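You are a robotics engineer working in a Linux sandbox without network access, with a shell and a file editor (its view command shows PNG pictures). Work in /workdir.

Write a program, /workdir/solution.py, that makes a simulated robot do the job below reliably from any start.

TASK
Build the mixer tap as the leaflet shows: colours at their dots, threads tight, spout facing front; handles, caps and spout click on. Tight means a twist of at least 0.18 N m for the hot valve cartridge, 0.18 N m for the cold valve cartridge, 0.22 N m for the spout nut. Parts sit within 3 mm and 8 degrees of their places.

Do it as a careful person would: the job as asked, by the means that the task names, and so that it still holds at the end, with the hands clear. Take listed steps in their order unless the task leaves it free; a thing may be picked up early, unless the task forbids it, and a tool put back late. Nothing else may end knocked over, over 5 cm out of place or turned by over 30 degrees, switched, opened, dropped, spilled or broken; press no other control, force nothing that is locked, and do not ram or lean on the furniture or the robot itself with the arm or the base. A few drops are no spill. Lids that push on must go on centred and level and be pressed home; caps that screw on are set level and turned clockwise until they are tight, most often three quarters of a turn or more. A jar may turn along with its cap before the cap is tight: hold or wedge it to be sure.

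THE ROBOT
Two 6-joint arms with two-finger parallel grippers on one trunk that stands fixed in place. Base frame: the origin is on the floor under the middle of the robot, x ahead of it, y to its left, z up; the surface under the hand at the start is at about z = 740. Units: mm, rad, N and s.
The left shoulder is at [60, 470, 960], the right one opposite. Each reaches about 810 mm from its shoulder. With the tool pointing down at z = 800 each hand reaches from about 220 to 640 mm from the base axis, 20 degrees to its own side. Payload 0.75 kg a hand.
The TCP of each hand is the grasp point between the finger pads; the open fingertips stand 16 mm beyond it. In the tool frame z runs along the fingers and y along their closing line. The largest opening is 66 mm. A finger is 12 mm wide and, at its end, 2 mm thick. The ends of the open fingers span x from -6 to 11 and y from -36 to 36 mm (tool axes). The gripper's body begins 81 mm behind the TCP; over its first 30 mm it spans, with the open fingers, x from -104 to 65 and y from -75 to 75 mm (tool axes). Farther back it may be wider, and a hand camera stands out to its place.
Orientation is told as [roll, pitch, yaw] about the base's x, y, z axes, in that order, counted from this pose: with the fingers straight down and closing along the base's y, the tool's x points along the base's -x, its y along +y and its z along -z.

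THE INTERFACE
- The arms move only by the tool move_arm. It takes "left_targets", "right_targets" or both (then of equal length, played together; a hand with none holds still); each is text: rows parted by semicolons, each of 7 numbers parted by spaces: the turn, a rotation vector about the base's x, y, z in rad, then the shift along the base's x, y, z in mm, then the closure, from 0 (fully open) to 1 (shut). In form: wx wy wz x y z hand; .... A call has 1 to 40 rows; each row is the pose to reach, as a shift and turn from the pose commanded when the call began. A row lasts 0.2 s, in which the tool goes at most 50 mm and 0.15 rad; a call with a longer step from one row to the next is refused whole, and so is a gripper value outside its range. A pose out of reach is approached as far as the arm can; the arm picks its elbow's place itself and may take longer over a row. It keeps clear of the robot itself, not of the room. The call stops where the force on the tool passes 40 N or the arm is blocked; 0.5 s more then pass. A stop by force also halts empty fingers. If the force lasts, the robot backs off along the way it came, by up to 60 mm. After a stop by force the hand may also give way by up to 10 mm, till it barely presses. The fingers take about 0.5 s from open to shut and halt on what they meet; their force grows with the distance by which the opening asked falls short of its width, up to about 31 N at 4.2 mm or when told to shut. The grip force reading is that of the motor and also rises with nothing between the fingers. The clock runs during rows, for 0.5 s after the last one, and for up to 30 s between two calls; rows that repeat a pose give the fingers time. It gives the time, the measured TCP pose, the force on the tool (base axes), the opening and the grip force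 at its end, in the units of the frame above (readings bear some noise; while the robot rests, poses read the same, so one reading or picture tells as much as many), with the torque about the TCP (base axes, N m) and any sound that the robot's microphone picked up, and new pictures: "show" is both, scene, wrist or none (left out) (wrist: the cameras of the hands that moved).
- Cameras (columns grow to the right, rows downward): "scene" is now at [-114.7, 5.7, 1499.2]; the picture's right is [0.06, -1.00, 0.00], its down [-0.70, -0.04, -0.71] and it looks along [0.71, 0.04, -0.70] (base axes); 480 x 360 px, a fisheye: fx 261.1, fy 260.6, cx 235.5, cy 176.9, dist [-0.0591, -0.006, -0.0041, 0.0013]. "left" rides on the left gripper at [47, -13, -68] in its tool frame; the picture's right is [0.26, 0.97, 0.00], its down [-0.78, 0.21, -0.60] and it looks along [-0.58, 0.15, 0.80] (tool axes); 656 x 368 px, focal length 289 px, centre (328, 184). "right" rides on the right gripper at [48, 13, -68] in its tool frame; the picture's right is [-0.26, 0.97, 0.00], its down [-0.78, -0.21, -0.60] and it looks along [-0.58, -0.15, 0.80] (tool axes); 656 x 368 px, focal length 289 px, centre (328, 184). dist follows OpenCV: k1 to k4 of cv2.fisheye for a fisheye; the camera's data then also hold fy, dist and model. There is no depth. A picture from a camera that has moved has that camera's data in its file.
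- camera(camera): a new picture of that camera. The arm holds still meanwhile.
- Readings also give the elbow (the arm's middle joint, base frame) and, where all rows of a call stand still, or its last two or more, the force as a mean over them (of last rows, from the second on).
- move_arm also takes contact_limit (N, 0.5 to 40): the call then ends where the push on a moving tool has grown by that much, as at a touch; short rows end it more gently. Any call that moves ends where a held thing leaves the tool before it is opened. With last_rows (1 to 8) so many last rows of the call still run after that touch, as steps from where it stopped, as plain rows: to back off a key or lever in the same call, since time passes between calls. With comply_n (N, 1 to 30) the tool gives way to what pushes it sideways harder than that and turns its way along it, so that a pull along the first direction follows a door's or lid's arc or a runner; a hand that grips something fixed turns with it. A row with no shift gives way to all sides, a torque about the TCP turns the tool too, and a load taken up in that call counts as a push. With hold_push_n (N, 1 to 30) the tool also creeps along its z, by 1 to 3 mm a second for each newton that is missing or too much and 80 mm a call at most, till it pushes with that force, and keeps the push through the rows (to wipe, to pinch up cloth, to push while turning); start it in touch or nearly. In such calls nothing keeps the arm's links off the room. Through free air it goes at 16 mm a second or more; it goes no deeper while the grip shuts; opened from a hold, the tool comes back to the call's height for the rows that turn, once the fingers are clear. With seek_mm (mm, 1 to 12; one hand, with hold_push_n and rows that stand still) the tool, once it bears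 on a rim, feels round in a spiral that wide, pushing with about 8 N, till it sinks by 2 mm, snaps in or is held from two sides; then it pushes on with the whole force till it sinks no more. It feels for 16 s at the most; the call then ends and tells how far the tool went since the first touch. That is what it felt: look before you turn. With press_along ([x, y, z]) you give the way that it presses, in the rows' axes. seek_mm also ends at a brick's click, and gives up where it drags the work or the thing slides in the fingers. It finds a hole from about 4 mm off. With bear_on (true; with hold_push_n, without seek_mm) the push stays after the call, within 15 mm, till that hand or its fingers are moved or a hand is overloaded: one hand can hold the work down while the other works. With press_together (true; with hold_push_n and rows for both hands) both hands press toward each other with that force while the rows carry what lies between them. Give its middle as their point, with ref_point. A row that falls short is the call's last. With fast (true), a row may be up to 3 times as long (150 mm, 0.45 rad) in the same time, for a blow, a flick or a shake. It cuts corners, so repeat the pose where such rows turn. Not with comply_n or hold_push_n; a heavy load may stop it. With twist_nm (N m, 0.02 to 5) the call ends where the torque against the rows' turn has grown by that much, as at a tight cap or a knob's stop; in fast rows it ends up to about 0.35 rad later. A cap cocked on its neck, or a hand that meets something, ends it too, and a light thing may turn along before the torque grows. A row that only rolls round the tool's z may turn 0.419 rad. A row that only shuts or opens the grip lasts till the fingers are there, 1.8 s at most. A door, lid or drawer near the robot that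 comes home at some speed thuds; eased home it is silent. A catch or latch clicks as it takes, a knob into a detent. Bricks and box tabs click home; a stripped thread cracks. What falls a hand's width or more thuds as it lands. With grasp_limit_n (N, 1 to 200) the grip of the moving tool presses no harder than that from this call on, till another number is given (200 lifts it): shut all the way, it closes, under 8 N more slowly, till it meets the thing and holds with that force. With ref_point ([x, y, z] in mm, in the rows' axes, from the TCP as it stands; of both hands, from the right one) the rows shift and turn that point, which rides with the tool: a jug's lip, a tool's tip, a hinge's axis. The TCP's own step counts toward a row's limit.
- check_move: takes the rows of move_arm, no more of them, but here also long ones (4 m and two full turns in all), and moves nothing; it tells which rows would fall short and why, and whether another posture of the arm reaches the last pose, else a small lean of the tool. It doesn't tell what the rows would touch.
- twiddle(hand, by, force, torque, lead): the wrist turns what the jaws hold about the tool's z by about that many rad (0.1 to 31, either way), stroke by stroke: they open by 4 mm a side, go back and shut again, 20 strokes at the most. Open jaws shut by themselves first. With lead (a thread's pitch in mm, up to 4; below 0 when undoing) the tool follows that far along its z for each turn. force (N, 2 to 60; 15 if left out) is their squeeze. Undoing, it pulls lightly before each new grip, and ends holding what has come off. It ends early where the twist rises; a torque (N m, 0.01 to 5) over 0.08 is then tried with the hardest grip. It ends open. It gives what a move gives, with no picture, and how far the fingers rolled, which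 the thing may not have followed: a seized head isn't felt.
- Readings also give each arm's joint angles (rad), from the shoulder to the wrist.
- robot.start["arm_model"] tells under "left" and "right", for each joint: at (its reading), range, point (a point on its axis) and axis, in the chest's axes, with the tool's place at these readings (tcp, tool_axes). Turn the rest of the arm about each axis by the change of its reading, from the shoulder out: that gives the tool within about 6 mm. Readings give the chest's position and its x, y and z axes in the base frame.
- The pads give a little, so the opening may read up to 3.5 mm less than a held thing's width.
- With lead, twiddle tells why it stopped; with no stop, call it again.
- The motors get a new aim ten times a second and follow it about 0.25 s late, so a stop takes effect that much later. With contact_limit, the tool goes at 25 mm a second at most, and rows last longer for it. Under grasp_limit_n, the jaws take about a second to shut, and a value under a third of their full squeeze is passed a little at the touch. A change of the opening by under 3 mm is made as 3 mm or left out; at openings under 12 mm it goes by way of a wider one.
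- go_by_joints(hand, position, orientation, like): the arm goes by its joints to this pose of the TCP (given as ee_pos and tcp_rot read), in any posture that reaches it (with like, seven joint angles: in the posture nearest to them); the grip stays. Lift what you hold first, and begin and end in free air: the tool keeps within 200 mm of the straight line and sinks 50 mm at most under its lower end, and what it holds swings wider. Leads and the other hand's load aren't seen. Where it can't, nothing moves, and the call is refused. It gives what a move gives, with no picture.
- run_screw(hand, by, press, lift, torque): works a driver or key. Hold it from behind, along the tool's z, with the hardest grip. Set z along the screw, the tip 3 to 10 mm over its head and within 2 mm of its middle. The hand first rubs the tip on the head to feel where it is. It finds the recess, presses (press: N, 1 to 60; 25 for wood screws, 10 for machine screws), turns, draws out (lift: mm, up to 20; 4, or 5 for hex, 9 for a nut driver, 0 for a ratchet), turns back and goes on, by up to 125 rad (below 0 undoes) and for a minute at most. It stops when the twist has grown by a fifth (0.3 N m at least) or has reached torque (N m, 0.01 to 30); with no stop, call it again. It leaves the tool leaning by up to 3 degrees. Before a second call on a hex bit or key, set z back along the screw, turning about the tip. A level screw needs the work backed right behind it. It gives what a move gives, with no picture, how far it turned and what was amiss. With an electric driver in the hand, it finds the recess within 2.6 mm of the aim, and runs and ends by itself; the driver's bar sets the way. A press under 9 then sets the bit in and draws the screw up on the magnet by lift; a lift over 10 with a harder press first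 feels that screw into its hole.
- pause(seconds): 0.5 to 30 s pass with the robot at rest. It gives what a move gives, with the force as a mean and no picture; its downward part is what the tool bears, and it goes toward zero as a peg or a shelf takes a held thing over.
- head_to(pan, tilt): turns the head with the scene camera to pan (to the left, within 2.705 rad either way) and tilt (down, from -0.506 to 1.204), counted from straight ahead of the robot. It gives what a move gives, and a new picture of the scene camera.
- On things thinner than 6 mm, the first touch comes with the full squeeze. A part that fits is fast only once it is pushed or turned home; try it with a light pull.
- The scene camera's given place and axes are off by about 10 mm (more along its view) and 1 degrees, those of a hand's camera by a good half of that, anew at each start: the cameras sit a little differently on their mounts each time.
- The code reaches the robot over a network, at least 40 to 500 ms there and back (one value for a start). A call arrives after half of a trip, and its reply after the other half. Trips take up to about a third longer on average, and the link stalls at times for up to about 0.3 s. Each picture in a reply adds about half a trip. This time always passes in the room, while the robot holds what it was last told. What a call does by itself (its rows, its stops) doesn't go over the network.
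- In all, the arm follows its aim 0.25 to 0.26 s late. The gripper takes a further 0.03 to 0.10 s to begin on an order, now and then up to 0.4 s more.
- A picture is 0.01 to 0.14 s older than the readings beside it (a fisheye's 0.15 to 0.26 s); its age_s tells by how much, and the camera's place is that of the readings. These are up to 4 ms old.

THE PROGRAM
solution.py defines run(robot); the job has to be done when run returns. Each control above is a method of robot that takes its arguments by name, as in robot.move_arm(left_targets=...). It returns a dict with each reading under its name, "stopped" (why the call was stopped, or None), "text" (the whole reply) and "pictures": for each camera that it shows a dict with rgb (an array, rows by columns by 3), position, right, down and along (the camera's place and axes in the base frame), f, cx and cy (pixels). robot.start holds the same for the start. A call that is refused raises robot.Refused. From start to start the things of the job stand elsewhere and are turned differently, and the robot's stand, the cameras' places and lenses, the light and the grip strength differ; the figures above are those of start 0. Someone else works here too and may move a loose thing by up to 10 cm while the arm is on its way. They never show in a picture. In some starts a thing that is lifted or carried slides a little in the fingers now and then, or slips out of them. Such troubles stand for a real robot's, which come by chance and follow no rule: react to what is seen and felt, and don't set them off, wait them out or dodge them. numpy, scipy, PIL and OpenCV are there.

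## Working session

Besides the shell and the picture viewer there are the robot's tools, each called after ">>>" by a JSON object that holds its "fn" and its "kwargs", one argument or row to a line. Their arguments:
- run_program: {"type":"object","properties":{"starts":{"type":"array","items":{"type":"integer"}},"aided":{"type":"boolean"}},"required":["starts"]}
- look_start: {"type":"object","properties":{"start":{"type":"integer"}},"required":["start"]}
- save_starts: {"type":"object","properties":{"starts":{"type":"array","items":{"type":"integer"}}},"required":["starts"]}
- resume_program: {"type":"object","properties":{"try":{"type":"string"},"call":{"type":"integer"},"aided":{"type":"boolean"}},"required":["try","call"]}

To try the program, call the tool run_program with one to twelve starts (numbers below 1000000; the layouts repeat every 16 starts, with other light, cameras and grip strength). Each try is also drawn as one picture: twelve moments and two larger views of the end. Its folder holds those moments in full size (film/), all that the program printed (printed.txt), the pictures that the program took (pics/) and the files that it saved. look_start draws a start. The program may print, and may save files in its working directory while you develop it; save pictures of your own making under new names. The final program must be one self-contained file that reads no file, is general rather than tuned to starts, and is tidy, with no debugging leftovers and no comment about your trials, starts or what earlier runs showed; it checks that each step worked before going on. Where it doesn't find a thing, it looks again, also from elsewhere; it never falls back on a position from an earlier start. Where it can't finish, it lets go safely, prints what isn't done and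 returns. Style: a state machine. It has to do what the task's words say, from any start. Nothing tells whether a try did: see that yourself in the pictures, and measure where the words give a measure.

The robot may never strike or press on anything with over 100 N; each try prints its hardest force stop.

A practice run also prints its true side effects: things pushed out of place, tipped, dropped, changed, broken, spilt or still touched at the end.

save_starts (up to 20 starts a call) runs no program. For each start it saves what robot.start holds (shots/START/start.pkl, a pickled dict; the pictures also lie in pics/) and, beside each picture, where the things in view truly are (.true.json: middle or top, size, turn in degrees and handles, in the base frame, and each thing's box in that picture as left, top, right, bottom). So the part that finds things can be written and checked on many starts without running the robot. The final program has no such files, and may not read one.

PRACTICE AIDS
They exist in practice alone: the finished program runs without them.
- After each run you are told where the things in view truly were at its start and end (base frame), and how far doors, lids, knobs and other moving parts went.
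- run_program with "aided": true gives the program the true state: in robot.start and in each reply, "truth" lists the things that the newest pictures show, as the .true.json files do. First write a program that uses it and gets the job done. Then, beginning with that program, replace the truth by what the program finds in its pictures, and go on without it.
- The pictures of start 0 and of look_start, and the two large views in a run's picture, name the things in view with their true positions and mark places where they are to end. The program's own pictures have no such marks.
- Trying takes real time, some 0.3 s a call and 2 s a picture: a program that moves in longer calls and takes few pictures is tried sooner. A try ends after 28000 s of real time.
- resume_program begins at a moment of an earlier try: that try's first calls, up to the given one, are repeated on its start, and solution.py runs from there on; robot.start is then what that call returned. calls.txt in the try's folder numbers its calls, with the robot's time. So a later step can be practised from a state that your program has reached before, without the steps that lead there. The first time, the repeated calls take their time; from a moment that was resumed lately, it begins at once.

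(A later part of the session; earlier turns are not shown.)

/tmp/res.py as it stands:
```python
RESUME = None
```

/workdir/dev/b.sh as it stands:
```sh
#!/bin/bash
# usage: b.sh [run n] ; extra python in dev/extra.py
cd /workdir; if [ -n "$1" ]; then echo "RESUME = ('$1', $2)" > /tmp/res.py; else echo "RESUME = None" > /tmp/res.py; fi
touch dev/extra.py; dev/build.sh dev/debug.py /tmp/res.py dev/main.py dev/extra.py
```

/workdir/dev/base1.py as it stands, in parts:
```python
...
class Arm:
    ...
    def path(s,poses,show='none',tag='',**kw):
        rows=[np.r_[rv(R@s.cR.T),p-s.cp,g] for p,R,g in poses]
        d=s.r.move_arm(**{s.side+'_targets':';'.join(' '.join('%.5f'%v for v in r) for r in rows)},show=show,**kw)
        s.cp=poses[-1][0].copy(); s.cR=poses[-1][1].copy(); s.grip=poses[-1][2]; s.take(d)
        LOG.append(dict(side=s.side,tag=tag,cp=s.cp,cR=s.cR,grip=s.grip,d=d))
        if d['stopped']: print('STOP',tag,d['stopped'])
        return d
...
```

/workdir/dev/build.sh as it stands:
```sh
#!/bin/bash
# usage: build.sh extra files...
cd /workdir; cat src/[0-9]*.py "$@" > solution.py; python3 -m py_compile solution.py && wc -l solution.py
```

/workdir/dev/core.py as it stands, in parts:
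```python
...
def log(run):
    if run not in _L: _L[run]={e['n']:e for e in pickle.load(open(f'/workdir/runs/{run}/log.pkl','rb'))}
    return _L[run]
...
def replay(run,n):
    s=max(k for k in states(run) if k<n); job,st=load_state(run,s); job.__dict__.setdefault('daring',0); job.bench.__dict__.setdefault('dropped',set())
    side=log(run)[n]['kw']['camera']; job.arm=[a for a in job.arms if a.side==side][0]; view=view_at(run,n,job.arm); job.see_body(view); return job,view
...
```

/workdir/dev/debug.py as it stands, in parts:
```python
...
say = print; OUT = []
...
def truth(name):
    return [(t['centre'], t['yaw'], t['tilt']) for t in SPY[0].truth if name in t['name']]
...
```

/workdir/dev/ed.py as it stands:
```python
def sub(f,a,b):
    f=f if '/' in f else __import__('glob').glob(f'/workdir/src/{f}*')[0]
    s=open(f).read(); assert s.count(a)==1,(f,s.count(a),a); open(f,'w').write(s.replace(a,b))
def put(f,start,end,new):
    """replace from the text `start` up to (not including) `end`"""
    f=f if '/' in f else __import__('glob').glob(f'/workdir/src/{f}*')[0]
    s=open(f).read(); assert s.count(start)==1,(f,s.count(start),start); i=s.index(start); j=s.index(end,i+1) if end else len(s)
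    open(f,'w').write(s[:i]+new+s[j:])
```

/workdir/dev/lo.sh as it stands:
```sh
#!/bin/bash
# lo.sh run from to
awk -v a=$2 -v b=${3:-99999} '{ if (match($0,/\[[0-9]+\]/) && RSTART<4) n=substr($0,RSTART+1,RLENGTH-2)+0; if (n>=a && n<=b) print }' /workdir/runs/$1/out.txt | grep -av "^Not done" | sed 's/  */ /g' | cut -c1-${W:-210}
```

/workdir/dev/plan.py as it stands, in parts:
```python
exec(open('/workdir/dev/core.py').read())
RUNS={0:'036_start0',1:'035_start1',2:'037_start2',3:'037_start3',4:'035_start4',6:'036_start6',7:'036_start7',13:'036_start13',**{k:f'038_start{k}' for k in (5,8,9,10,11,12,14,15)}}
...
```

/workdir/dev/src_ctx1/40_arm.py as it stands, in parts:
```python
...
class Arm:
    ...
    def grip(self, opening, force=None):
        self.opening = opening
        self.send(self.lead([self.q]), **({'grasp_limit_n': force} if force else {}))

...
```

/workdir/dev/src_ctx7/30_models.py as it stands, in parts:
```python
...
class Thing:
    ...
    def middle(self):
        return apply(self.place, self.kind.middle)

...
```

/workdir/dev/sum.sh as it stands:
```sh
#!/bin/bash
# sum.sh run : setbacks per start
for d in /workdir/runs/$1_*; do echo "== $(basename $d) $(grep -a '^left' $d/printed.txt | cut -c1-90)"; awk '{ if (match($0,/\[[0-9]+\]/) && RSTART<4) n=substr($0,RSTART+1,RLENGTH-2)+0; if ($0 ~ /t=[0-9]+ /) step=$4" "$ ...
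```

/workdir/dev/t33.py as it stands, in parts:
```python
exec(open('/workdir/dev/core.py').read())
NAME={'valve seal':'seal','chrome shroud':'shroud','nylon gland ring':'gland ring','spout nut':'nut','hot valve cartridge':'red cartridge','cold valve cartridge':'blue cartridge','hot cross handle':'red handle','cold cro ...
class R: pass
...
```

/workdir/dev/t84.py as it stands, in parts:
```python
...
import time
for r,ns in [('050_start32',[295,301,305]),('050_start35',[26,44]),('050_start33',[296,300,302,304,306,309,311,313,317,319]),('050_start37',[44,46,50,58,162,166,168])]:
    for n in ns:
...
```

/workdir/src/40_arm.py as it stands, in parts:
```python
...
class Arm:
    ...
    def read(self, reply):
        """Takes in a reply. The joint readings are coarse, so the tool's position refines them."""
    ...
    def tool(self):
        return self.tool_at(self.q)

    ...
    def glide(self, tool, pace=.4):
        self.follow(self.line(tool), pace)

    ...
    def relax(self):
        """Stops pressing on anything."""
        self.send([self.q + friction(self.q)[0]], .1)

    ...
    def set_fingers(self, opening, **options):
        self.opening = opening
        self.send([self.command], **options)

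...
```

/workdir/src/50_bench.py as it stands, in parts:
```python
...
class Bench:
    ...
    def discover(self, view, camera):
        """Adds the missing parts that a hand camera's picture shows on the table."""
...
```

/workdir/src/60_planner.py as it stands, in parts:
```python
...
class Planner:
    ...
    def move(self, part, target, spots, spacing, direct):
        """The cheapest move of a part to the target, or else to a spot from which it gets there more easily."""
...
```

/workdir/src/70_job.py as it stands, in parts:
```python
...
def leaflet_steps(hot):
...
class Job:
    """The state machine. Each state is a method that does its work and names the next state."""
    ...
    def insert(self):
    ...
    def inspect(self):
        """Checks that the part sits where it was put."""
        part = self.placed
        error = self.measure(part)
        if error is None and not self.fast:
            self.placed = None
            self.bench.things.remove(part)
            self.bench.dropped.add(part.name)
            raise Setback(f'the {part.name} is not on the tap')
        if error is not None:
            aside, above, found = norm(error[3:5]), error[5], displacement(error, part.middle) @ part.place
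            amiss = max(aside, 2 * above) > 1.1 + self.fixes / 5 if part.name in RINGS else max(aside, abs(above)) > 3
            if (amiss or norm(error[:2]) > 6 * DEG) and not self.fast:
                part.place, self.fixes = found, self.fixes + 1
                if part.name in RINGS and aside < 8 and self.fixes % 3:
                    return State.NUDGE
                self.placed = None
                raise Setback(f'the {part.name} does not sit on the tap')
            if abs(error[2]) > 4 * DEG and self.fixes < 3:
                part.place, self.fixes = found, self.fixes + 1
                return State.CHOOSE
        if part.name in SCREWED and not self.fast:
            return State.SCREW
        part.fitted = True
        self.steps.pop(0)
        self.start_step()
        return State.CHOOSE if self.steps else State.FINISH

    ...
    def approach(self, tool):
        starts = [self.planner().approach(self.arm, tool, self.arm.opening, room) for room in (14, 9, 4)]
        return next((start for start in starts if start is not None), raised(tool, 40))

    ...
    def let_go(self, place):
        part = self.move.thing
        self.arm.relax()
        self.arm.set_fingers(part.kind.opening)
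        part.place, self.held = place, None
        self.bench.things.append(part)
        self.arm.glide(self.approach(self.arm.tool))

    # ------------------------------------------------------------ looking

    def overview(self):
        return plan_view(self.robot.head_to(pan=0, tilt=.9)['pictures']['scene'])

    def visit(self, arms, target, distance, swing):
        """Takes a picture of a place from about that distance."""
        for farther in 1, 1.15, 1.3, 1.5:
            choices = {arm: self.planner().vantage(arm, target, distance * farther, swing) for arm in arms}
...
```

View /workdir/pics/m.png

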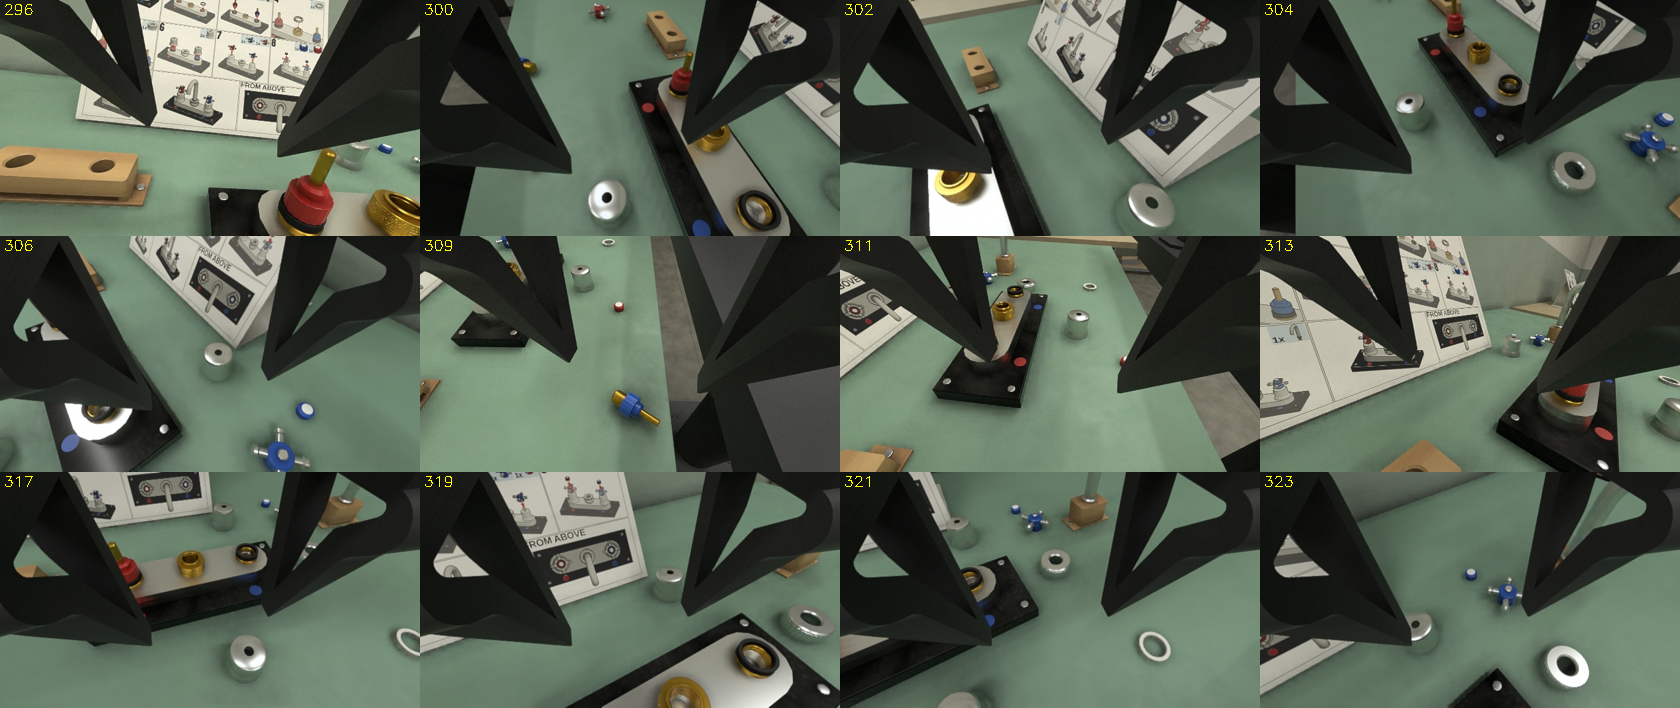

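```bash
cd /workdir; python - <<'EOF'
import sys; sys.path.insert(0,'dev')
exec(open('dev/core.py').read())
for n in (295,305):
    job,view=replay('050_start32',n); b=job.bench; b.things=[t for t in b.things if t.name!='blue cap']; k=len(b.things); b.discover(view,job.arm.camera)
    say(n,[(x.name,x.middle.round().tolist()) for x in b.things[k:]])
EOF
cat > dev/extra.py <<'EOF'
STOP[0] = lambda job, name: len(job.steps) < 13
_steps = Job.run
def _run(self, state):
    self.steps = leaflet_steps(self.bench.hot)[-len(self.steps):]; _steps(self, state)
Job.run = _run
EOF
dev/b.sh 050_start38 79; W=120 dev/lo.sh 050_start36 80 125 | grep -a "t="
```

```text
295 []
305 [('blue cartridge', [391.0, 100.0, 753.0])]
1976 solution.py
[81] t=190 INSERT seal
[95] t=206 RELEASE seal
[98] t=211 INSPECT seal
[102] t=218 NUDGE seal
[111] t=238 INSPECT seal
[115] t=246 NUDGE seal
```

>>> {"fn": "resume_program", "kwargs": {
  "try": "050_start38",
  "call": 79,
  "aided": true
}}

```text
start 38: the program ran to its end; ended at 336 s after 75 calls; force stops 0; side effects: none; picture: runs/051_start38/film.png
truly, at the start (base frame, mm): valve seal middle [573.0, 165.0, 743.0], turned -28.0 degrees; chrome shroud middle [439.0, 282.0, 759.0], turned 96.0 degrees; valve seal middle [325.0, -18.0, 743.0], turned -123.0 degrees; chrome shroud middle [482.0, -199.0, 759.0], turned 45.0 degrees; nylon gland ring middle [368.0, 86.0, 743.0], turned -171.0 degrees; spout nut middle [645.0, 105.0, 750.0], turned 173.0 degrees; swan neck spout middle [539.0, -310.0, 835.0], turned -90.0 degrees; hot valve cartridge middle [308.0, 105.0, 753.0], turned -139.0 degrees; cold valve cartridge middle [372.0, 219.0, 753.0], turned 75.0 degrees; hot cross handle middle [666.0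, 306.0, 755.0], turned 137.0 degrees; cold cross handle middle [287.0, -253.0, 755.0], turned 136.0 degrees; hot index cap middle [589.0, -6.0, 746.0], turned -49.0 degrees; cold index cap middle [623.0, -420.0, 746.0], turned 91.0 degrees
truly, at the end (base frame, mm): chrome shroud middle [439.0, 282.0, 759.0], turned 96.0 degrees; valve seal middle [490.0, 76.0, 790.0], turned -125.0 degrees; chrome shroud middle [482.0, -199.0, 759.0], turned 45.0 degrees; nylon gland ring middle [368.0, 86.0, 743.0], turned -171.0 degrees; spout nut middle [645.0, 105.0, 750.0], turned 173.0 degrees; swan neck spout middle [539.0, -310.0, 835.0], turned -90.0 degrees; hot valve cartridge middle [308.0, 105.0, 753.0], turned -139.0 degrees; cold valve cartridge middle [372.0, 219.0, 753.0], turned 75.0 degrees; hot cross handle middle [666.0, 306.0, 755.0], turned 137.0 degrees; cold cross handle middle [287.0, -253.0, 755.0], turned 136.0 degrees
left ['seal', 'red cartridge', 'blue cartridge', 'gland ring', 'nut', 'shroud', 'shroud', 'red handle', 'blue handle', 'red cap', 'blue cap', 'spout'] clock 336
real 143 cpu 8 calls 154
```

```bash
cd /workdir; W=190 dev/lo.sh 051_start38 79 | grep -av "fit see_body"; cd dev; python - <<'EOF'
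from core import *
L=log('051_start38')
for n in sorted(L):
    e=L[n]; d=e['d']
    if 84<n<97: say(n,e['name'],d.get('left_ee_pos'),d.get('right_ee_pos'),d.get('left_width'),d.get('right_width'),[(t['centre'],t['tilt']) for t in d.get('truth',[]) if 'seal' in t['name']][-1:])
EOF
```

```text
[79] t=0 INSPECT seal
 [81] fit measure 0.87 33 r[-9.9 13. 0. ] t[6.2 4.2 1. ]
 [83] fit measure 0.95 41 r[-12.5 17.9 -0. ] t[ 6.1 4.4 -0. ]
 measured seal (array([-10.3, 14.7, 0. ]), array([6.2, 4.4, 0.3]))
 truth [('valve seal', [496.0, 80.0, 791.0], 23, -110.0)]
[83] t=200 NUDGE seal
 [87] come miss [-0.5 -0.1 0.9] a0.4
[90] t=215 INSPECT seal
 [92] fit measure 0.85 33 r[-3.9 8.7 -0. ] t[4.1 1.9 0.8]
 [94] fit measure 0.98 41 r[-9.6 19.1 0. ] t[6.2 3. 0.5]
 measured seal (array([-5.6, 12.3, 0. ]), array([ 5.8, 2.2, -1.1]))
 truth [('valve seal', [496.0, 79.0, 791.0], 22, -107.0)]
[94] t=223 NUDGE seal
 [99] come miss [-0.3 0.3 -2. ] a0.2
[102] t=238 INSPECT seal
 [104] fit measure 1.00 37 r[-6.2 17.1 -0. ] t[5.9 2. 0.5]
 [106] fit measure 0.98 41 r[-7.2 17.2 -0. ] t[5.9 2.4 0.7]
 measured seal (array([-6.7, 17. , -0. ]), array([6. , 2.1, 0.4]))
INSPECT: the seal does not sit on the tap
[106] t=246 RECOVER seal
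[108] t=250 SURVEY seal
[110] t=258 CHOOSE seal
 plan left 6.0 at [512. 90. 790.] pick h11 l12 put h-10 l30 to [380. 0. 740.] cpu 2.5
[110] t=258 FETCH seal
 [112] fit see_part 0.94 47 r[ 0. 0. -0.] t[0. 0. 0.1]
 [115] come miss [-0.1 0.2 -0.1] a0.5
 [116] close w 28.9
[117] t=278 LAY_DOWN seal
 [119] fit see_held 0.34 16 r[-0.1 -0.1 -0. ] t[-1.1 -2.9 0.1]
 [122] come miss [ 0.1 -0.1 -0.4] a0.2
 [124] sink miss [-0.6 0.5 -0.3] a0.2
[127] t=291 CHOOSE seal
 plan left 0.4 at [380. 0. 744.] pick h-40 l10 put h-40 l10 to [506. 88. 790.] cpu 1.3
[127] t=291 FETCH seal
 [129] fit see_part 1.00 53 r[-0. -0. -0.] t[-1.3 -0.3 -0. ]
 [133] come miss [-0.1 0.3 -0.1] a0.4
 [134] close w 14.5
[135] t=304 CARRY seal
 [137] fit see_held 0.94 29 r[ 0. -3.7 0.2] t[0.1 0.3 2.2]
[137] t=307 INSERT seal
 [140] come foot [-0.4 0.1 56.1] tilt 0.2
 [141] fit see_held 0.79 26 r[-0.1 -2. -0.3] t[0.6 0.1 1.1]
 [143] sink foot [ 0.9 -0.6 55.7] tilt 0.2
 [145] settle foot [-0.4 0.6 51.3] tilt 0.6
 [146] sink foot [ 1.3 -0.9 49.3] tilt 0.2
[146] t=317 RELEASE seal
[149] t=321 INSPECT seal
 [151] fit measure 1.00 42 r[ 0.4 -0.1 0. ] t[ 0. -0.6 0.6]
 [153] fit measure 0.95 40 r[-0.6 -0.9 -0. ] t[ 0.2 -0.1 0.3]
 measured seal (array([-0.3, -0.8, 0. ]), array([ 0.3, -0.4, -0. ]))
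 truth [('valve seal', [490.0, 76.0, 790.0], 0, -125.0)]
85 camera None None None None [([496.0, 80.0, 791.0], 23)]
86 move_arm [492.3, 73.2, 816.3] [159.3, -701.2, 1084.8] 44.5 28.8 [([496.0, 80.0, 791.0], 23)]
87 move_arm [489.9, 74.5, 801.8] [159.3, -701.2, 1084.8] 44.5 28.8 [([496.0, 79.0, 791.0], 24)]
88 move_arm [493.5, 77.0, 802.0] [159.3, -701.2, 1084.9] 33.8 28.8 [([496.0, 79.0, 792.0], 26)]
89 move_arm [491.4, 75.2, 802.0] [159.2, -701.2, 1085.0] 43.6 28.8 [([496.0, 79.0, 791.0], 22)]
90 move_arm [489.0, 81.4, 850.8] [159.2, -701.1, 1085.0] 43.6 28.8 [([496.0, 79.0, 791.0], 22)]
91 move_arm [467.3, 67.1, 885.8] [159.1, -701.2, 1084.9] 65.7 28.8 [([496.0, 79.0, 791.0], 22)]
92 camera None None None None [([496.0, 79.0, 791.0], 22)]
93 move_arm [486.7, 103.1, 879.4] [159.1, -701.2, 1084.9] 65.7 28.8 [([496.0, 79.0, 791.0], 22)]
94 camera None None None None [([496.0, 79.0, 791.0], 22)]
95 move_arm [490.4, 81.5, 852.5] [159.1, -701.2, 1085.0] 44.7 28.8 [([496.0, 79.0, 791.0], 22)]
96 camera None None None None [([496.0, 79.0, 791.0], 22)]
```

```bash
cd /workdir; sed -i 's/aside < 8 and self.fixes % 3/aside < 5 and self.fixes % 3/' src/70_job.py; cat >> dev/extra.py <<'EOF'
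STOP[0] = lambda job, name: name in ('nudge', 'choose', 'recover')
def let_go(self, place):
    part = self.move.thing
    say('pre', truth('seal'), self.arm.tool[:3, 3].round(1))
    self.arm.relax()
    for o in np.arange(self.arm.width + 3, part.kind.grip.width + 4, 3.2):
        self.arm.set_fingers(o); say(self.arm.width, truth('seal')[-1], self.arm.tool[:3, 3].round(1))
    self.arm.set_fingers(part.kind.opening)
    part.place, self.held = place, None
    self.bench.things.append(part)
    self.arm.glide(self.approach(self.arm.tool))
Job.let_go = let_go
EOF
dev/b.sh 050_start38 68
```

```text
1988 solution.py
```

>>> {"fn": "resume_program", "kwargs": {
  "try": "050_start38",
  "call": 68,
  "aided": true
}}

```text
start 38: the program ran to its end; ended at 218 s after 25 calls; force stops 0; side effects: none; picture: runs/052_start38/film.png
truly, at the start (base frame, mm): valve seal middle [573.0, 165.0, 743.0], turned -28.0 degrees; chrome shroud middle [439.0, 282.0, 759.0], turned 96.0 degrees; valve seal middle [325.0, -18.0, 743.0], turned -123.0 degrees; chrome shroud middle [482.0, -199.0, 759.0], turned 45.0 degrees; nylon gland ring middle [368.0, 86.0, 743.0], turned -171.0 degrees; spout nut middle [645.0, 105.0, 750.0], turned 173.0 degrees; swan neck spout middle [539.0, -310.0, 835.0], turned -90.0 degrees; hot valve cartridge middle [308.0, 105.0, 753.0], turned -139.0 degrees; cold valve cartridge middle [372.0, 219.0, 753.0], turned 75.0 degrees; hot cross handle middle [666.0, 306.0, 755.0], turned 137.0 degrees; cold cross handle middle [287.0, -253.0, 755.0], turned 136.0 degrees; hot index cap middle [589.0, -6.0, 746.0], turned -49.0 degrees; cold index cap middle [623.0, -420.0, 746.0], turned 91.0 degrees
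truly, at the end (base frame, mm): chrome shroud middle [439.0, 282.0, 759.0], turned 96.0 degrees; valve seal middle [490.0, 76.0, 790.0], turned -115.0 degrees; chrome shroud middle [482.0, -199.0, 759.0], turned 45.0 degrees; nylon gland ring middle [368.0, 86.0, 743.0], turned -171.0 degrees; spout nut middle [645.0, 105.0, 750.0], turned 173.0 degrees; swan neck spout middle [539.0, -310.0, 835.0], turned -90.0 degrees; hot valve cartridge middle [308.0, 105.0, 753.0], turned -139.0 degrees; cold valve cartridge middle [372.0, 219.0, 753.0], turned 75.0 degrees; hot cross handle middle [666.0, 306.0, 755.0], turned 137.0 degrees; cold cross handle middle [287.0, -253.0, 755.0], turned 136.0 degrees
pre [([573.0, 165.0, 743.0], -28.0, 0), ([491.0, 76.0, 795.0], -110.0, 1)] [507.2  86.8 807.3]
18.3 ([491.0, 77.0, 794.0], -110.0, 0) [507.2  87.7 807.5]
19.1 ([491.0, 76.0, 794.0], -111.0, 0) [506.9  86.7 807.9]
24.1 ([491.0, 75.0, 793.0], -111.0, 1) [507.1  86.6 808.2]
27.4 ([491.0, 75.0, 792.0], -115.0, 6) [507.2  86.5 808.4]
30.4 ([490.0, 76.0, 790.0], -115.0, 0) [507.4  86.4 808.4]
33.4 ([490.0, 76.0, 790.0], -115.0, 0) [507.4  86.5 808.4]
left ['seal', 'red cartridge', 'blue cartridge', 'gland ring', 'nut', 'shroud', 'shroud', 'red handle', 'blue handle', 'red cap', 'blue cap', 'spout'] clock 218
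real 38 cpu 1 calls 93
```

```bash
cd /workdir; python - <<'EOF'
import sys; sys.path.insert(0,'dev')
from ed import *
put('70',"    def let_go(self, place):","    # ------------------------------------------------------------ looking",'''    def let_go(self, place):
        """Opens the fingers, by degrees where the part is squashed, so that it does not spring away."""
        arm, part = self.arm, self.move.thing
        arm.relax()
        for opening in np.linspace(arm.width, part.kind.opening, 2 + int(abs(part.kind.grip.width - arm.width) / 2.5))[1:]:
            arm.set_fingers(opening)
        part.place, self.held = place, None
        self.bench.things.append(part)
        arm.glide(self.approach(arm.tool))

''')
EOF
echo "CAP[0] = 3300" > dev/extra.py; dev/b.sh; cp -r src dev/src_ctx8; df -h /workdir | tail -1
```

```text
1974 solution.py
/dev/vda        252G  7.9G   74G  10% /
```

>>> {"fn": "run_program", "kwargs": {
  "starts": [42,45,46,47,48,49,50,51,52,53,54,55],
  "aided": true
}}

```text
start 42: the program ran to its end; ended at 1541 s after 821 calls; force stops 0; side effects: none; picture: runs/053_start42/film.png
truly, at the start (base frame, mm): valve seal middle [620.0, 137.0, 743.0], turned -10.0 degrees; chrome shroud middle [605.0, 361.0, 759.0], turned 114.0 degrees; valve seal middle [527.0, 192.0, 743.0], turned 78.0 degrees; chrome shroud middle [514.0, -117.0, 759.0], turned -17.0 degrees; nylon gland ring middle [588.0, -25.0, 743.0], turned 145.0 degrees; spout nut middle [412.0, -265.0, 750.0], turned -78.0 degrees; swan neck spout middle [489.0, -210.0, 835.0], turned -90.0 degrees; hot valve cartridge middle [589.0, 84.0, 753.0], turned 106.0 degrees; cold valve cartridge middle [563.0, 489.0, 753.0], turned -47.0 degrees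; hot cross handle middle [296.0, 258.0, 755.0], turned -56.0 degrees; cold cross handle middle [290.0, -123.0, 755.0], turned 117.0 degrees; cold index cap middle [303.0, 147.0, 746.0], turned -46.0 degrees
truly, at the end (base frame, mm): chrome shroud middle [441.0, 176.0, 801.0], turned 83.0 degrees; chrome shroud middle [440.0, 25.0, 801.0], turned 63.0 degrees; spout nut middle [440.0, 100.0, 798.0], turned -147.0 degrees; swan neck spout middle [401.0, 99.0, 865.0], turned -89.0 degrees; hot cross handle middle [440.0, 176.0, 841.0], turned -90.0 degrees; cold cross handle middle [440.0, 24.0, 841.0], turned -90.0 degrees; cold index cap middle [440.0, 24.0, 856.0], turned 154.0 degrees
left [] clock 1541
real 1155 cpu 81 calls 821

start 45: the program ran to its end; ended at 2236 s after 1081 calls; force stops 0; side effects: none; picture: runs/053_start45/film.png
truly, at the start (base frame, mm): valve seal middle [505.0, -177.0, 743.0], turned -157.0 degrees; chrome shroud middle [365.0, 97.0, 759.0], turned -44.0 degrees; valve seal middle [305.0, -213.0, 743.0], turned 99.0 degrees; chrome shroud middle [474.0, -281.0, 759.0], turned 16.0 degrees; nylon gland ring middle [648.0, 129.0, 743.0], turned 132.0 degrees; spout nut middle [663.0, -112.0, 750.0], turned -142.0 degrees; swan neck spout middle [589.0, -310.0, 835.0], turned -90.0 degrees; hot valve cartridge middle [472.0, 368.0, 753.0], turned -177.0 degrees; cold valve cartridge middle [427.0, 195.0, 753.0], turned 94.0 degrees; hot cross handle middle [598.0, 405.0, 755.0], turned -8.0 degrees; cold cross handle middle [355.0, -95.0, 755.0], turned 118.0 degrees; hot index cap middle [517.0, 240.0, 746.0], turned -15.0 degrees; cold index cap middle [681.0, -242.0, 746.0], turned 48.0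 degrees
truly, at the end (base frame, mm): chrome shroud middle [540.0, 76.0, 801.0], turned 25.0 degrees; chrome shroud middle [540.0, -75.0, 801.0], turned 116.0 degrees; nylon gland ring middle [540.0, 0.0, 801.0], turned 100.0 degrees; spout nut middle [540.0, 0.0, 798.0], turned -180.0 degrees; swan neck spout middle [501.0, -1.0, 865.0], turned -88.0 degrees; hot cross handle middle [540.0, 76.0, 841.0], turned 0.0 degrees; cold cross handle middle [540.0, -76.0, 841.0], turned -180.0 degrees; hot index cap middle [540.0, 76.0, 856.0], turned 26.0 degrees; cold index cap middle [540.0, -76.0, 856.0], turned 149.0 degrees
left [] clock 2236
real 1558 cpu 73 calls 1081

start 46: the program ran to its end; ended at 1635 s after 887 calls; force stops 0; side effects: none; picture: runs/053_start46/film.png
truly, at the start (base frame, mm): valve seal middle [400.0, 0.0, 743.0], turned 89.0 degrees; chrome shroud middle [610.0, -65.0, 759.0], turned -65.0 degrees; valve seal middle [570.0, -323.0, 743.0], turned 57.0 degrees; chrome shroud middle [579.0, -237.0, 759.0], turned -39.0 degrees; nylon gland ring middle [488.0, 150.0, 743.0], turned 107.0 degrees; spout nut middle [307.0, -151.0, 750.0], turned -124.0 degrees; swan neck spout middle [539.0, -460.0, 835.0], turned -90.0 degrees; hot valve cartridge middle [294.0, 51.0, 753.0], turned 46.0 degrees; cold valve cartridge middle [586.0, 15.0, 753.0], turned 168.0 degrees; hot cross handle middle [356.0, 258.0, 755.0], turned -152.0 degrees; cold cross handle middle [283.0, -244.0, 755.0], turned -36.0 degrees; hot index cap middle [366.0, -182.0, 746.0], turned 108.0 degrees; cold index cap middle [472.0, -392.0, 746.0], turned 178.0 degrees
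truly, at the end (base frame, mm): chrome shroud middle [491.0, -225.0, 801.0], turned -53.0 degrees; chrome shroud middle [490.0, -73.0, 801.0], turned -38.0 degrees; spout nut middle [490.0, -150.0, 798.0], turned -167.0 degrees; swan neck spout middle [451.0, -150.0, 865.0], turned -90.0 degrees; hot cross handle middle [490.0, -74.0, 841.0], turned -180.0 degrees; cold cross handle middle [490.0, -226.0, 841.0], turned -1.0 degrees
left [] clock 1635
real 1251 cpu 84 calls 887

start 47: the program ran to its end; ended at 1731 s after 926 calls; force stops 0; side effects: none; picture: runs/053_start47/film.png
truly, at the start (base frame, mm): valve seal middle [378.0, 36.0, 743.0], turned 108.0 degrees; chrome shroud middle [298.0, 95.0, 759.0], turned 149.0 degrees; valve seal middle [301.0, -34.0, 743.0], turned 15.0 degrees; chrome shroud middle [391.0, -33.0, 759.0], turned -132.0 degrees; nylon gland ring middle [570.0, -210.0, 743.0], turned 58.0 degrees; spout nut middle [585.0, -118.0, 750.0], turned -178.0 degrees; swan neck spout middle [539.0, -310.0, 835.0], turned -90.0 degrees; hot valve cartridge middle [307.0, 248.0, 753.0], turned -75.0 degrees; cold valve cartridge middle [574.0, 36.0, 753.0], turned -152.0 degrees; hot cross handle middle [611.0, 197.0, 755.0], turned 134.0 degrees; cold cross handle middle [322.0, -141.0, 755.0], turned 75.0 degrees; hot index cap middle [598.0, 277.0, 746.0], turned -13.0 degrees; cold index cap middle [637.0, -226.0, 746.0], turned -115.0 degrees
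truly, at the end (base frame, mm): chrome shroud middle [491.0, 76.0, 801.0], turned 119.0 degrees; chrome shroud middle [490.0, -76.0, 801.0], turned -144.0 degrees; spout nut middle [490.0, 0.0, 798.0], turned 160.0 degrees; swan neck spout middle [451.0, -1.0, 865.0], turned -89.0 degrees; hot cross handle middle [490.0, 76.0, 841.0], turned 90.0 degrees; cold cross handle middle [490.0, -76.0, 841.0], turned 0.0 degrees; hot index cap middle [490.0, 76.0, 856.0], turned -45.0 degrees; cold index cap middle [490.0, -76.0, 856.0], turned -15.0 degrees
left [] clock 1731
real 1263 cpu 85 calls 926

start 48: the program ran to its end; ended at 1674 s after 889 calls; force stops 0; side effects: none; picture: runs/053_start48/film.png
truly, at the start (base frame, mm): valve seal middle [314.0, 230.0, 743.0], turned -159.0 degrees; chrome shroud middle [598.0, 248.0, 759.0], turned -87.0 degrees; valve seal middle [334.0, 144.0, 743.0], turned 151.0 degrees; chrome shroud middle [292.0, -142.0, 759.0], turned -52.0 degrees; nylon gland ring middle [474.0, 325.0, 743.0], turned 135.0 degrees; spout nut middle [617.0, -308.0, 750.0], turned -172.0 degrees; swan neck spout middle [539.0, -210.0, 835.0], turned -90.0 degrees; hot valve cartridge middle [645.0, 377.0, 753.0], turned 123.0 degrees; cold valve cartridge middle [414.0, 150.0, 757.0], turned 141.0 degrees; hot cross handle middle [644.0, 101.0, 755.0], turned -165.0 degrees; cold cross handle middle [334.0, -47.0, 755.0], turned 126.0 degrees; hot index cap middle [459.0, 435.0, 746.0], turned 106.0 degrees; cold index cap middle [370.0, 93.0, 746.0], turned -59.0 degrees
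truly, at the end (base frame, mm): chrome shroud middle [490.0, 176.0, 801.0], turned -108.0 degrees; chrome shroud middle [490.0, 23.0, 801.0], turned 140.0 degrees; spout nut middle [490.0, 100.0, 798.0], turned -50.0 degrees; swan neck spout middle [451.0, 99.0, 865.0], turned -89.0 degrees; hot cross handle middle [490.0, 176.0, 841.0], turned -88.0 degrees; cold cross handle middle [490.0, 24.0, 841.0], turned -179.0 degrees; cold index cap middle [490.0, 24.0, 856.0], turned 2.0 degrees
left [] clock 1674
real 1262 cpu 75 calls 889

start 49: the program ran to its end; ended at 1548 s after 853 calls; force stops 1, the hardest at 40 N; side effects: none; picture: runs/053_start49/film.png
truly, at the start (base frame, mm): chrome shroud middle [371.0, -180.0, 759.0], turned 60.0 degrees; chrome shroud middle [626.0, -240.0, 759.0], turned -161.0 degrees; nylon gland ring middle [337.0, -379.0, 743.0], turned 126.0 degrees; spout nut middle [496.0, -343.0, 750.0], turned -104.0 degrees; swan neck spout middle [539.0, -460.0, 835.0], turned -90.0 degrees; hot valve cartridge middle [324.0, 174.0, 753.0], turned 149.0 degrees; cold valve cartridge middle [263.0, 84.0, 753.0], turned -32.0 degrees; hot cross handle middle [435.0, 252.0, 755.0], turned 9.0 degrees; cold cross handle middle [602.0, -363.0, 755.0], turned 38.0 degrees; cold index cap middle [669.0, -352.0, 746.0], turned 79.0 degrees
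truly, at the end (base frame, mm): chrome shroud middle [491.0, -74.0, 801.0], turned -21.0 degrees; chrome shroud middle [490.0, -226.0, 801.0], turned -121.0 degrees; spout nut middle [490.0, -150.0, 798.0], turned -96.0 degrees; swan neck spout middle [451.0, -151.0, 865.0], turned -88.0 degrees; hot cross handle middle [490.0, -74.0, 841.0], turned 1.0 degrees; cold cross handle middle [490.0, -226.0, 841.0], turned 0.0 degrees; hot index cap middle [490.0, -74.0, 856.0], turned -79.0 degrees
left [] clock 1548
real 1144 cpu 76 calls 853

start 50: the program ran to its end; ended at 1723 s after 941 calls; force stops 0; side effects: none; picture: runs/053_start50/film.png
truly, at the start (base frame, mm): valve seal middle [429.0, 345.0, 743.0], turned 142.0 degrees; chrome shroud middle [647.0, 362.0, 759.0], turned -46.0 degrees; valve seal middle [426.0, -137.0, 743.0], turned 47.0 degrees; chrome shroud middle [369.0, -253.0, 759.0], turned 178.0 degrees; nylon gland ring middle [520.0, -179.0, 743.0], turned -3.0 degrees; spout nut middle [698.0, -201.0, 750.0], turned -91.0 degrees; swan neck spout middle [539.0, -260.0, 835.0], turned -90.0 degrees; hot valve cartridge middle [445.0, 434.0, 753.0], turned 127.0 degrees; cold valve cartridge middle [506.0, 208.0, 753.0], turned 150.0 degrees; hot cross handle middle [333.0, 200.0, 755.0], turned -49.0 degrees; cold cross handle middle [283.0, -227.0, 755.0], turned -32.0 degrees; hot index cap middle [590.0, 57.0, 746.0], turned -103.0 degrees; cold index cap middle [599.0, -54.0, 746.0], turned -41.0 degrees
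truly, at the end (base frame, mm): chrome shroud middle [490.0, 126.0, 801.0], turned -77.0 degrees; chrome shroud middle [490.0, -26.0, 801.0], turned 38.0 degrees; spout nut middle [490.0, 50.0, 798.0], turned -44.0 degrees; swan neck spout middle [451.0, 49.0, 865.0], turned -89.0 degrees; hot cross handle middle [490.0, 126.0, 841.0], turned 90.0 degrees; cold cross handle middle [490.0, -26.0, 841.0], turned -180.0 degrees; hot index cap middle [490.0, 126.0, 856.0], turned -122.0 degrees; cold index cap middle [490.0, -26.0, 856.0], turned -30.0 degrees
left [] clock 1723
real 1317 cpu 87 calls 941

start 51: the program ran to its end; ended at 1810 s after 954 calls; force stops 0; side effects: none; picture: runs/053_start51/film.png
truly, at the start (base frame, mm): valve seal middle [289.0, 185.0, 743.0], turned 174.0 degrees; chrome shroud middle [312.0, 5.0, 759.0], turned -98.0 degrees; valve seal middle [393.0, 41.0, 743.0], turned 17.0 degrees; chrome shroud middle [427.0, -182.0, 759.0], turned -141.0 degrees; spout nut middle [367.0, 149.0, 750.0], turned -75.0 degrees; swan neck spout middle [539.0, -260.0, 835.0], turned -90.0 degrees; cold valve cartridge middle [577.0, 21.0, 753.0], turned 3.0 degrees; hot cross handle middle [624.0, 150.0, 755.0], turned -142.0 degrees; cold cross handle middle [287.0, -266.0, 755.0], turned -20.0 degrees; hot index cap middle [627.0, 225.0, 746.0], turned -112.0 degrees; cold index cap middle [527.0, -165.0, 746.0], turned 125.0 degrees
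truly, at the end (base frame, mm): chrome shroud middle [491.0, 126.0, 801.0], turned -82.0 degrees; chrome shroud middle [490.0, -26.0, 801.0], turned 18.0 degrees; spout nut middle [490.0, 50.0, 798.0], turned 134.0 degrees; swan neck spout middle [451.0, 49.0, 865.0], turned -89.0 degrees; hot cross handle middle [490.0, 126.0, 841.0], turned 180.0 degrees; cold cross handle middle [490.0, -26.0, 841.0], turned -179.0 degrees; hot index cap middle [490.0, 126.0, 856.0], turned -121.0 degrees; cold index cap middle [490.0, -26.0, 856.0], turned -145.0 degrees
left [] clock 1810
real 1362 cpu 95 calls 954

start 52: the program ran to its end; ended at 1706 s after 882 calls; force stops 0; side effects: none; picture: runs/053_start52/film.png
truly, at the start (base frame, mm): chrome shroud middle [427.0, 458.0, 759.0], turned 64.0 degrees; valve seal middle [604.0, 140.0, 743.0], turned -167.0 degrees; chrome shroud middle [441.0, -91.0, 759.0], turned 30.0 degrees; nylon gland ring middle [432.0, 334.0, 743.0], turned -37.0 degrees; spout nut middle [353.0, 205.0, 750.0], turned -152.0 degrees; swan neck spout middle [539.0, -160.0, 835.0], turned -90.0 degrees; hot valve cartridge middle [406.0, 89.0, 753.0], turned 13.0 degrees; cold valve cartridge middle [610.0, 436.0, 753.0], turned 131.0 degrees; hot cross handle middle [316.0, 438.0, 755.0], turned 5.0 degrees; cold cross handle middle [574.0, -44.0, 755.0], turned 0.0 degrees; hot index cap middle [373.0, 299.0, 746.0], turned -135.0 degrees; cold index cap middle [369.0, 101.0, 746.0], turned 8.0 degrees
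truly, at the end (base frame, mm): chrome shroud middle [490.0, 226.0, 801.0], turned 45.0 degrees; chrome shroud middle [490.0, 74.0, 801.0], turned 10.0 degrees; spout nut middle [490.0, 150.0, 798.0], turned 172.0 degrees; swan neck spout middle [451.0, 150.0, 865.0], turned -90.0 degrees; hot cross handle middle [490.0, 226.0, 841.0], turned 0.0 degrees; cold cross handle middle [490.0, 74.0, 841.0], turned 0.0 degrees; cold index cap middle [490.0, 74.0, 856.0], turned 67.0 degrees
left [] clock 1706
real 1325 cpu 110 calls 882

start 53: the program ran to its end; ended at 1717 s after 894 calls; force stops 0; side effects: none; picture: runs/053_start53/film.png
truly, at the start (base frame, mm): valve seal middle [296.0, 253.0, 743.0], turned -82.0 degrees; chrome shroud middle [367.0, 87.0, 759.0], turned -93.0 degrees; valve seal middle [289.0, 192.0, 743.0], turned -33.0 degrees; chrome shroud middle [462.0, -120.0, 759.0], turned -122.0 degrees; nylon gland ring middle [566.0, 31.0, 743.0], turned -162.0 degrees; spout nut middle [297.0, 71.0, 750.0], turned -52.0 degrees; swan neck spout middle [539.0, -210.0, 835.0], turned -90.0 degrees; hot valve cartridge middle [323.0, 330.0, 753.0], turned -32.0 degrees; cold valve cartridge middle [646.0, 146.0, 753.0], turned 145.0 degrees; hot cross handle middle [638.0, 375.0, 755.0], turned 45.0 degrees; cold cross handle middle [326.0, -154.0, 755.0], turned -151.0 degrees; cold index cap middle [624.0, 75.0, 746.0], turned 43.0 degrees
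truly, at the end (base frame, mm): chrome shroud middle [491.0, 176.0, 801.0], turned -74.0 degrees; chrome shroud middle [491.0, 25.0, 801.0], turned -63.0 degrees; spout nut middle [490.0, 100.0, 798.0], turned -82.0 degrees; swan neck spout middle [451.0, 99.0, 865.0], turned -89.0 degrees; hot cross handle middle [490.0, 176.0, 841.0], turned 0.0 degrees; cold cross handle middle [490.0, 24.0, 841.0], turned 0.0 degrees; cold index cap middle [490.0, 24.0, 856.0], turned 30.0 degrees
left [] clock 1717
real 1314 cpu 101 calls 894

start 54: the program ran to its end; ended at 1975 s after 1021 calls; force stops 1, the hardest at 42 N; side effects: none; picture: runs/053_start54/film.png
truly, at the start (base frame, mm): valve seal middle [573.0, 165.0, 743.0], turned -28.0 degrees; chrome shroud middle [439.0, 282.0, 759.0], turned 96.0 degrees; valve seal middle [325.0, -18.0, 743.0], turned -123.0 degrees; chrome shroud middle [482.0, -199.0, 759.0], turned 45.0 degrees; nylon gland ring middle [368.0, 86.0, 743.0], turned -171.0 degrees; spout nut middle [645.0, 105.0, 750.0], turned 173.0 degrees; swan neck spout middle [539.0, -310.0, 835.0], turned -90.0 degrees; hot valve cartridge middle [308.0, 104.0, 753.0], turned -139.0 degrees; cold valve cartridge middle [372.0, 219.0, 753.0], turned 75.0 degrees; hot cross handle middle [667.0, 306.0, 755.0], turned 137.0 degrees; cold cross handle middle [287.0, -253.0, 755.0], turned 136.0 degrees; hot index cap middle [589.0, -6.0, 746.0], turned -49.0 degrees; cold index cap middle [623.0, -420.0, 746.0], turned 91.0 degrees
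truly, at the end (base frame, mm): chrome shroud middle [490.0, 76.0, 801.0], turned 15.0 degrees; chrome shroud middle [489.0, -76.0, 801.0], turned 54.0 degrees; spout nut middle [490.0, 0.0, 798.0], turned 149.0 degrees; swan neck spout middle [451.0, -1.0, 865.0], turned -89.0 degrees; hot cross handle middle [490.0, 76.0, 841.0], turned 90.0 degrees; cold cross handle middle [490.0, -76.0, 841.0], turned -90.0 degrees; hot index cap middle [490.0, 76.0, 856.0], turned -141.0 degrees; cold index cap middle [490.0, -76.0, 856.0], turned 121.0 degrees
left [] clock 1975
real 1486 cpu 83 calls 1021

start 55: the program ran to its end; ended at 1867 s after 914 calls; force stops 0; side effects: none; picture: runs/053_start55/film.png
truly, at the start (base frame, mm): valve seal middle [242.0, 162.0, 743.0], turned 178.0 degrees; chrome shroud middle [549.0, 184.0, 759.0], turned 38.0 degrees; valve seal middle [351.0, -116.0, 743.0], turned 22.0 degrees; chrome shroud middle [511.0, -94.0, 759.0], turned 134.0 degrees; spout nut middle [587.0, -137.0, 750.0], turned 96.0 degrees; swan neck spout middle [489.0, -260.0, 835.0], turned -90.0 degrees; hot valve cartridge middle [319.0, 97.0, 753.0], turned 3.0 degrees; cold valve cartridge middle [298.0, 259.0, 753.0], turned -9.0 degrees; hot cross handle middle [282.0, 388.0, 755.0], turned 84.0 degrees; cold cross handle middle [425.0, -155.0, 755.0], turned 180.0 degrees; cold index cap middle [393.0, -232.0, 746.0], turned -34.0 degrees; leaflet middle [723.0, 119.0, 873.0], turned -91.0 degrees
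truly, at the end (base frame, mm): chrome shroud middle [441.0, 126.0, 801.0], turned 29.0 degrees; chrome shroud middle [441.0, -26.0, 801.0], turned -175.0 degrees; spout nut middle [440.0, 50.0, 798.0], turned 93.0 degrees; swan neck spout middle [401.0, 49.0, 865.0], turned -89.0 degrees; hot cross handle middle [440.0, 126.0, 841.0], turned 1.0 degrees; cold cross handle middle [440.0, -26.0, 841.0], turned -90.0 degrees; hot index cap middle [440.0, 126.0, 856.0], turned 154.0 degrees; cold index cap middle [440.0, -26.0, 856.0], turned 95.0 degrees
left [] clock 1867
real 1395 cpu 97 calls 914
```

```bash
cd /workdir; W=120 dev/sum.sh 053; grep -a -c NUDGE runs/053*/out.txt | tr '\n' ' ' | sed 's/runs.053_start//g; s/.out.txt//g'
```

```text
== 053_start42 left [] clock 1541
 109 (red cartridge) FETCH: the red cartridge is not where it was
== 053_start45 left [] clock 2236
== 053_start46 left [] clock 1635
 632 (shroud ) INSERT: the shroud does not go in
   x2
== 053_start47 left [] clock 1731
 286 (blue cartridge) FETCH: the blue cartridge is not where it was
== 053_start48 left [] clock 1674
 72 (seal ) FETCH: the seal is not where it was
== 053_start49 left [] clock 1548
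 713 (red handle) INSERT: the right arm was stopped: stopped in row 3 (right hand): the force on the tool passed its lim
 713 (red handle) RECOVER: the right arm fell short
== 053_start50 left [] clock 1723
 94 (seal ) INSPECT: the seal does not sit on the tap
== 053_start51 left [] clock 1810
 168 (red cartridge) INSERT: the red cartridge does not go in
== 053_start52 left [] clock 1706
 271 (blue cartridge) LAY_DOWN: the left arm was stopped: stopped in row 1 (left hand): the held thing left the tool
 492 (nut ) CARRY: the left arm was stopped: stopped in row 5 (left hand): the held thing left the tool
== 053_start53 left [] clock 1717
 43 (seal ) FETCH: the left hand did not get to its place
== 053_start54 left [] clock 1975
 136 (seal ) FETCH: the seal is not where it was
 837 (red handle) INSERT: the red handle does not go in
 977 (spout ) FETCH: the right arm was stopped: stopped in row 19 (right hand): the force on the tool passed its limit a
 992 (spout ) INSERT: the spout does not go in
== 053_start55 left [] clock 1867
 138 (seal ) SURVEY: the seal was not found
 809 (red cap) FETCH: the red cap is not where it was
42:0 45:2 46:1 47:0 48:1 49:1 50:0 51:1 52:1 53:1 54:0 55:0 
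```

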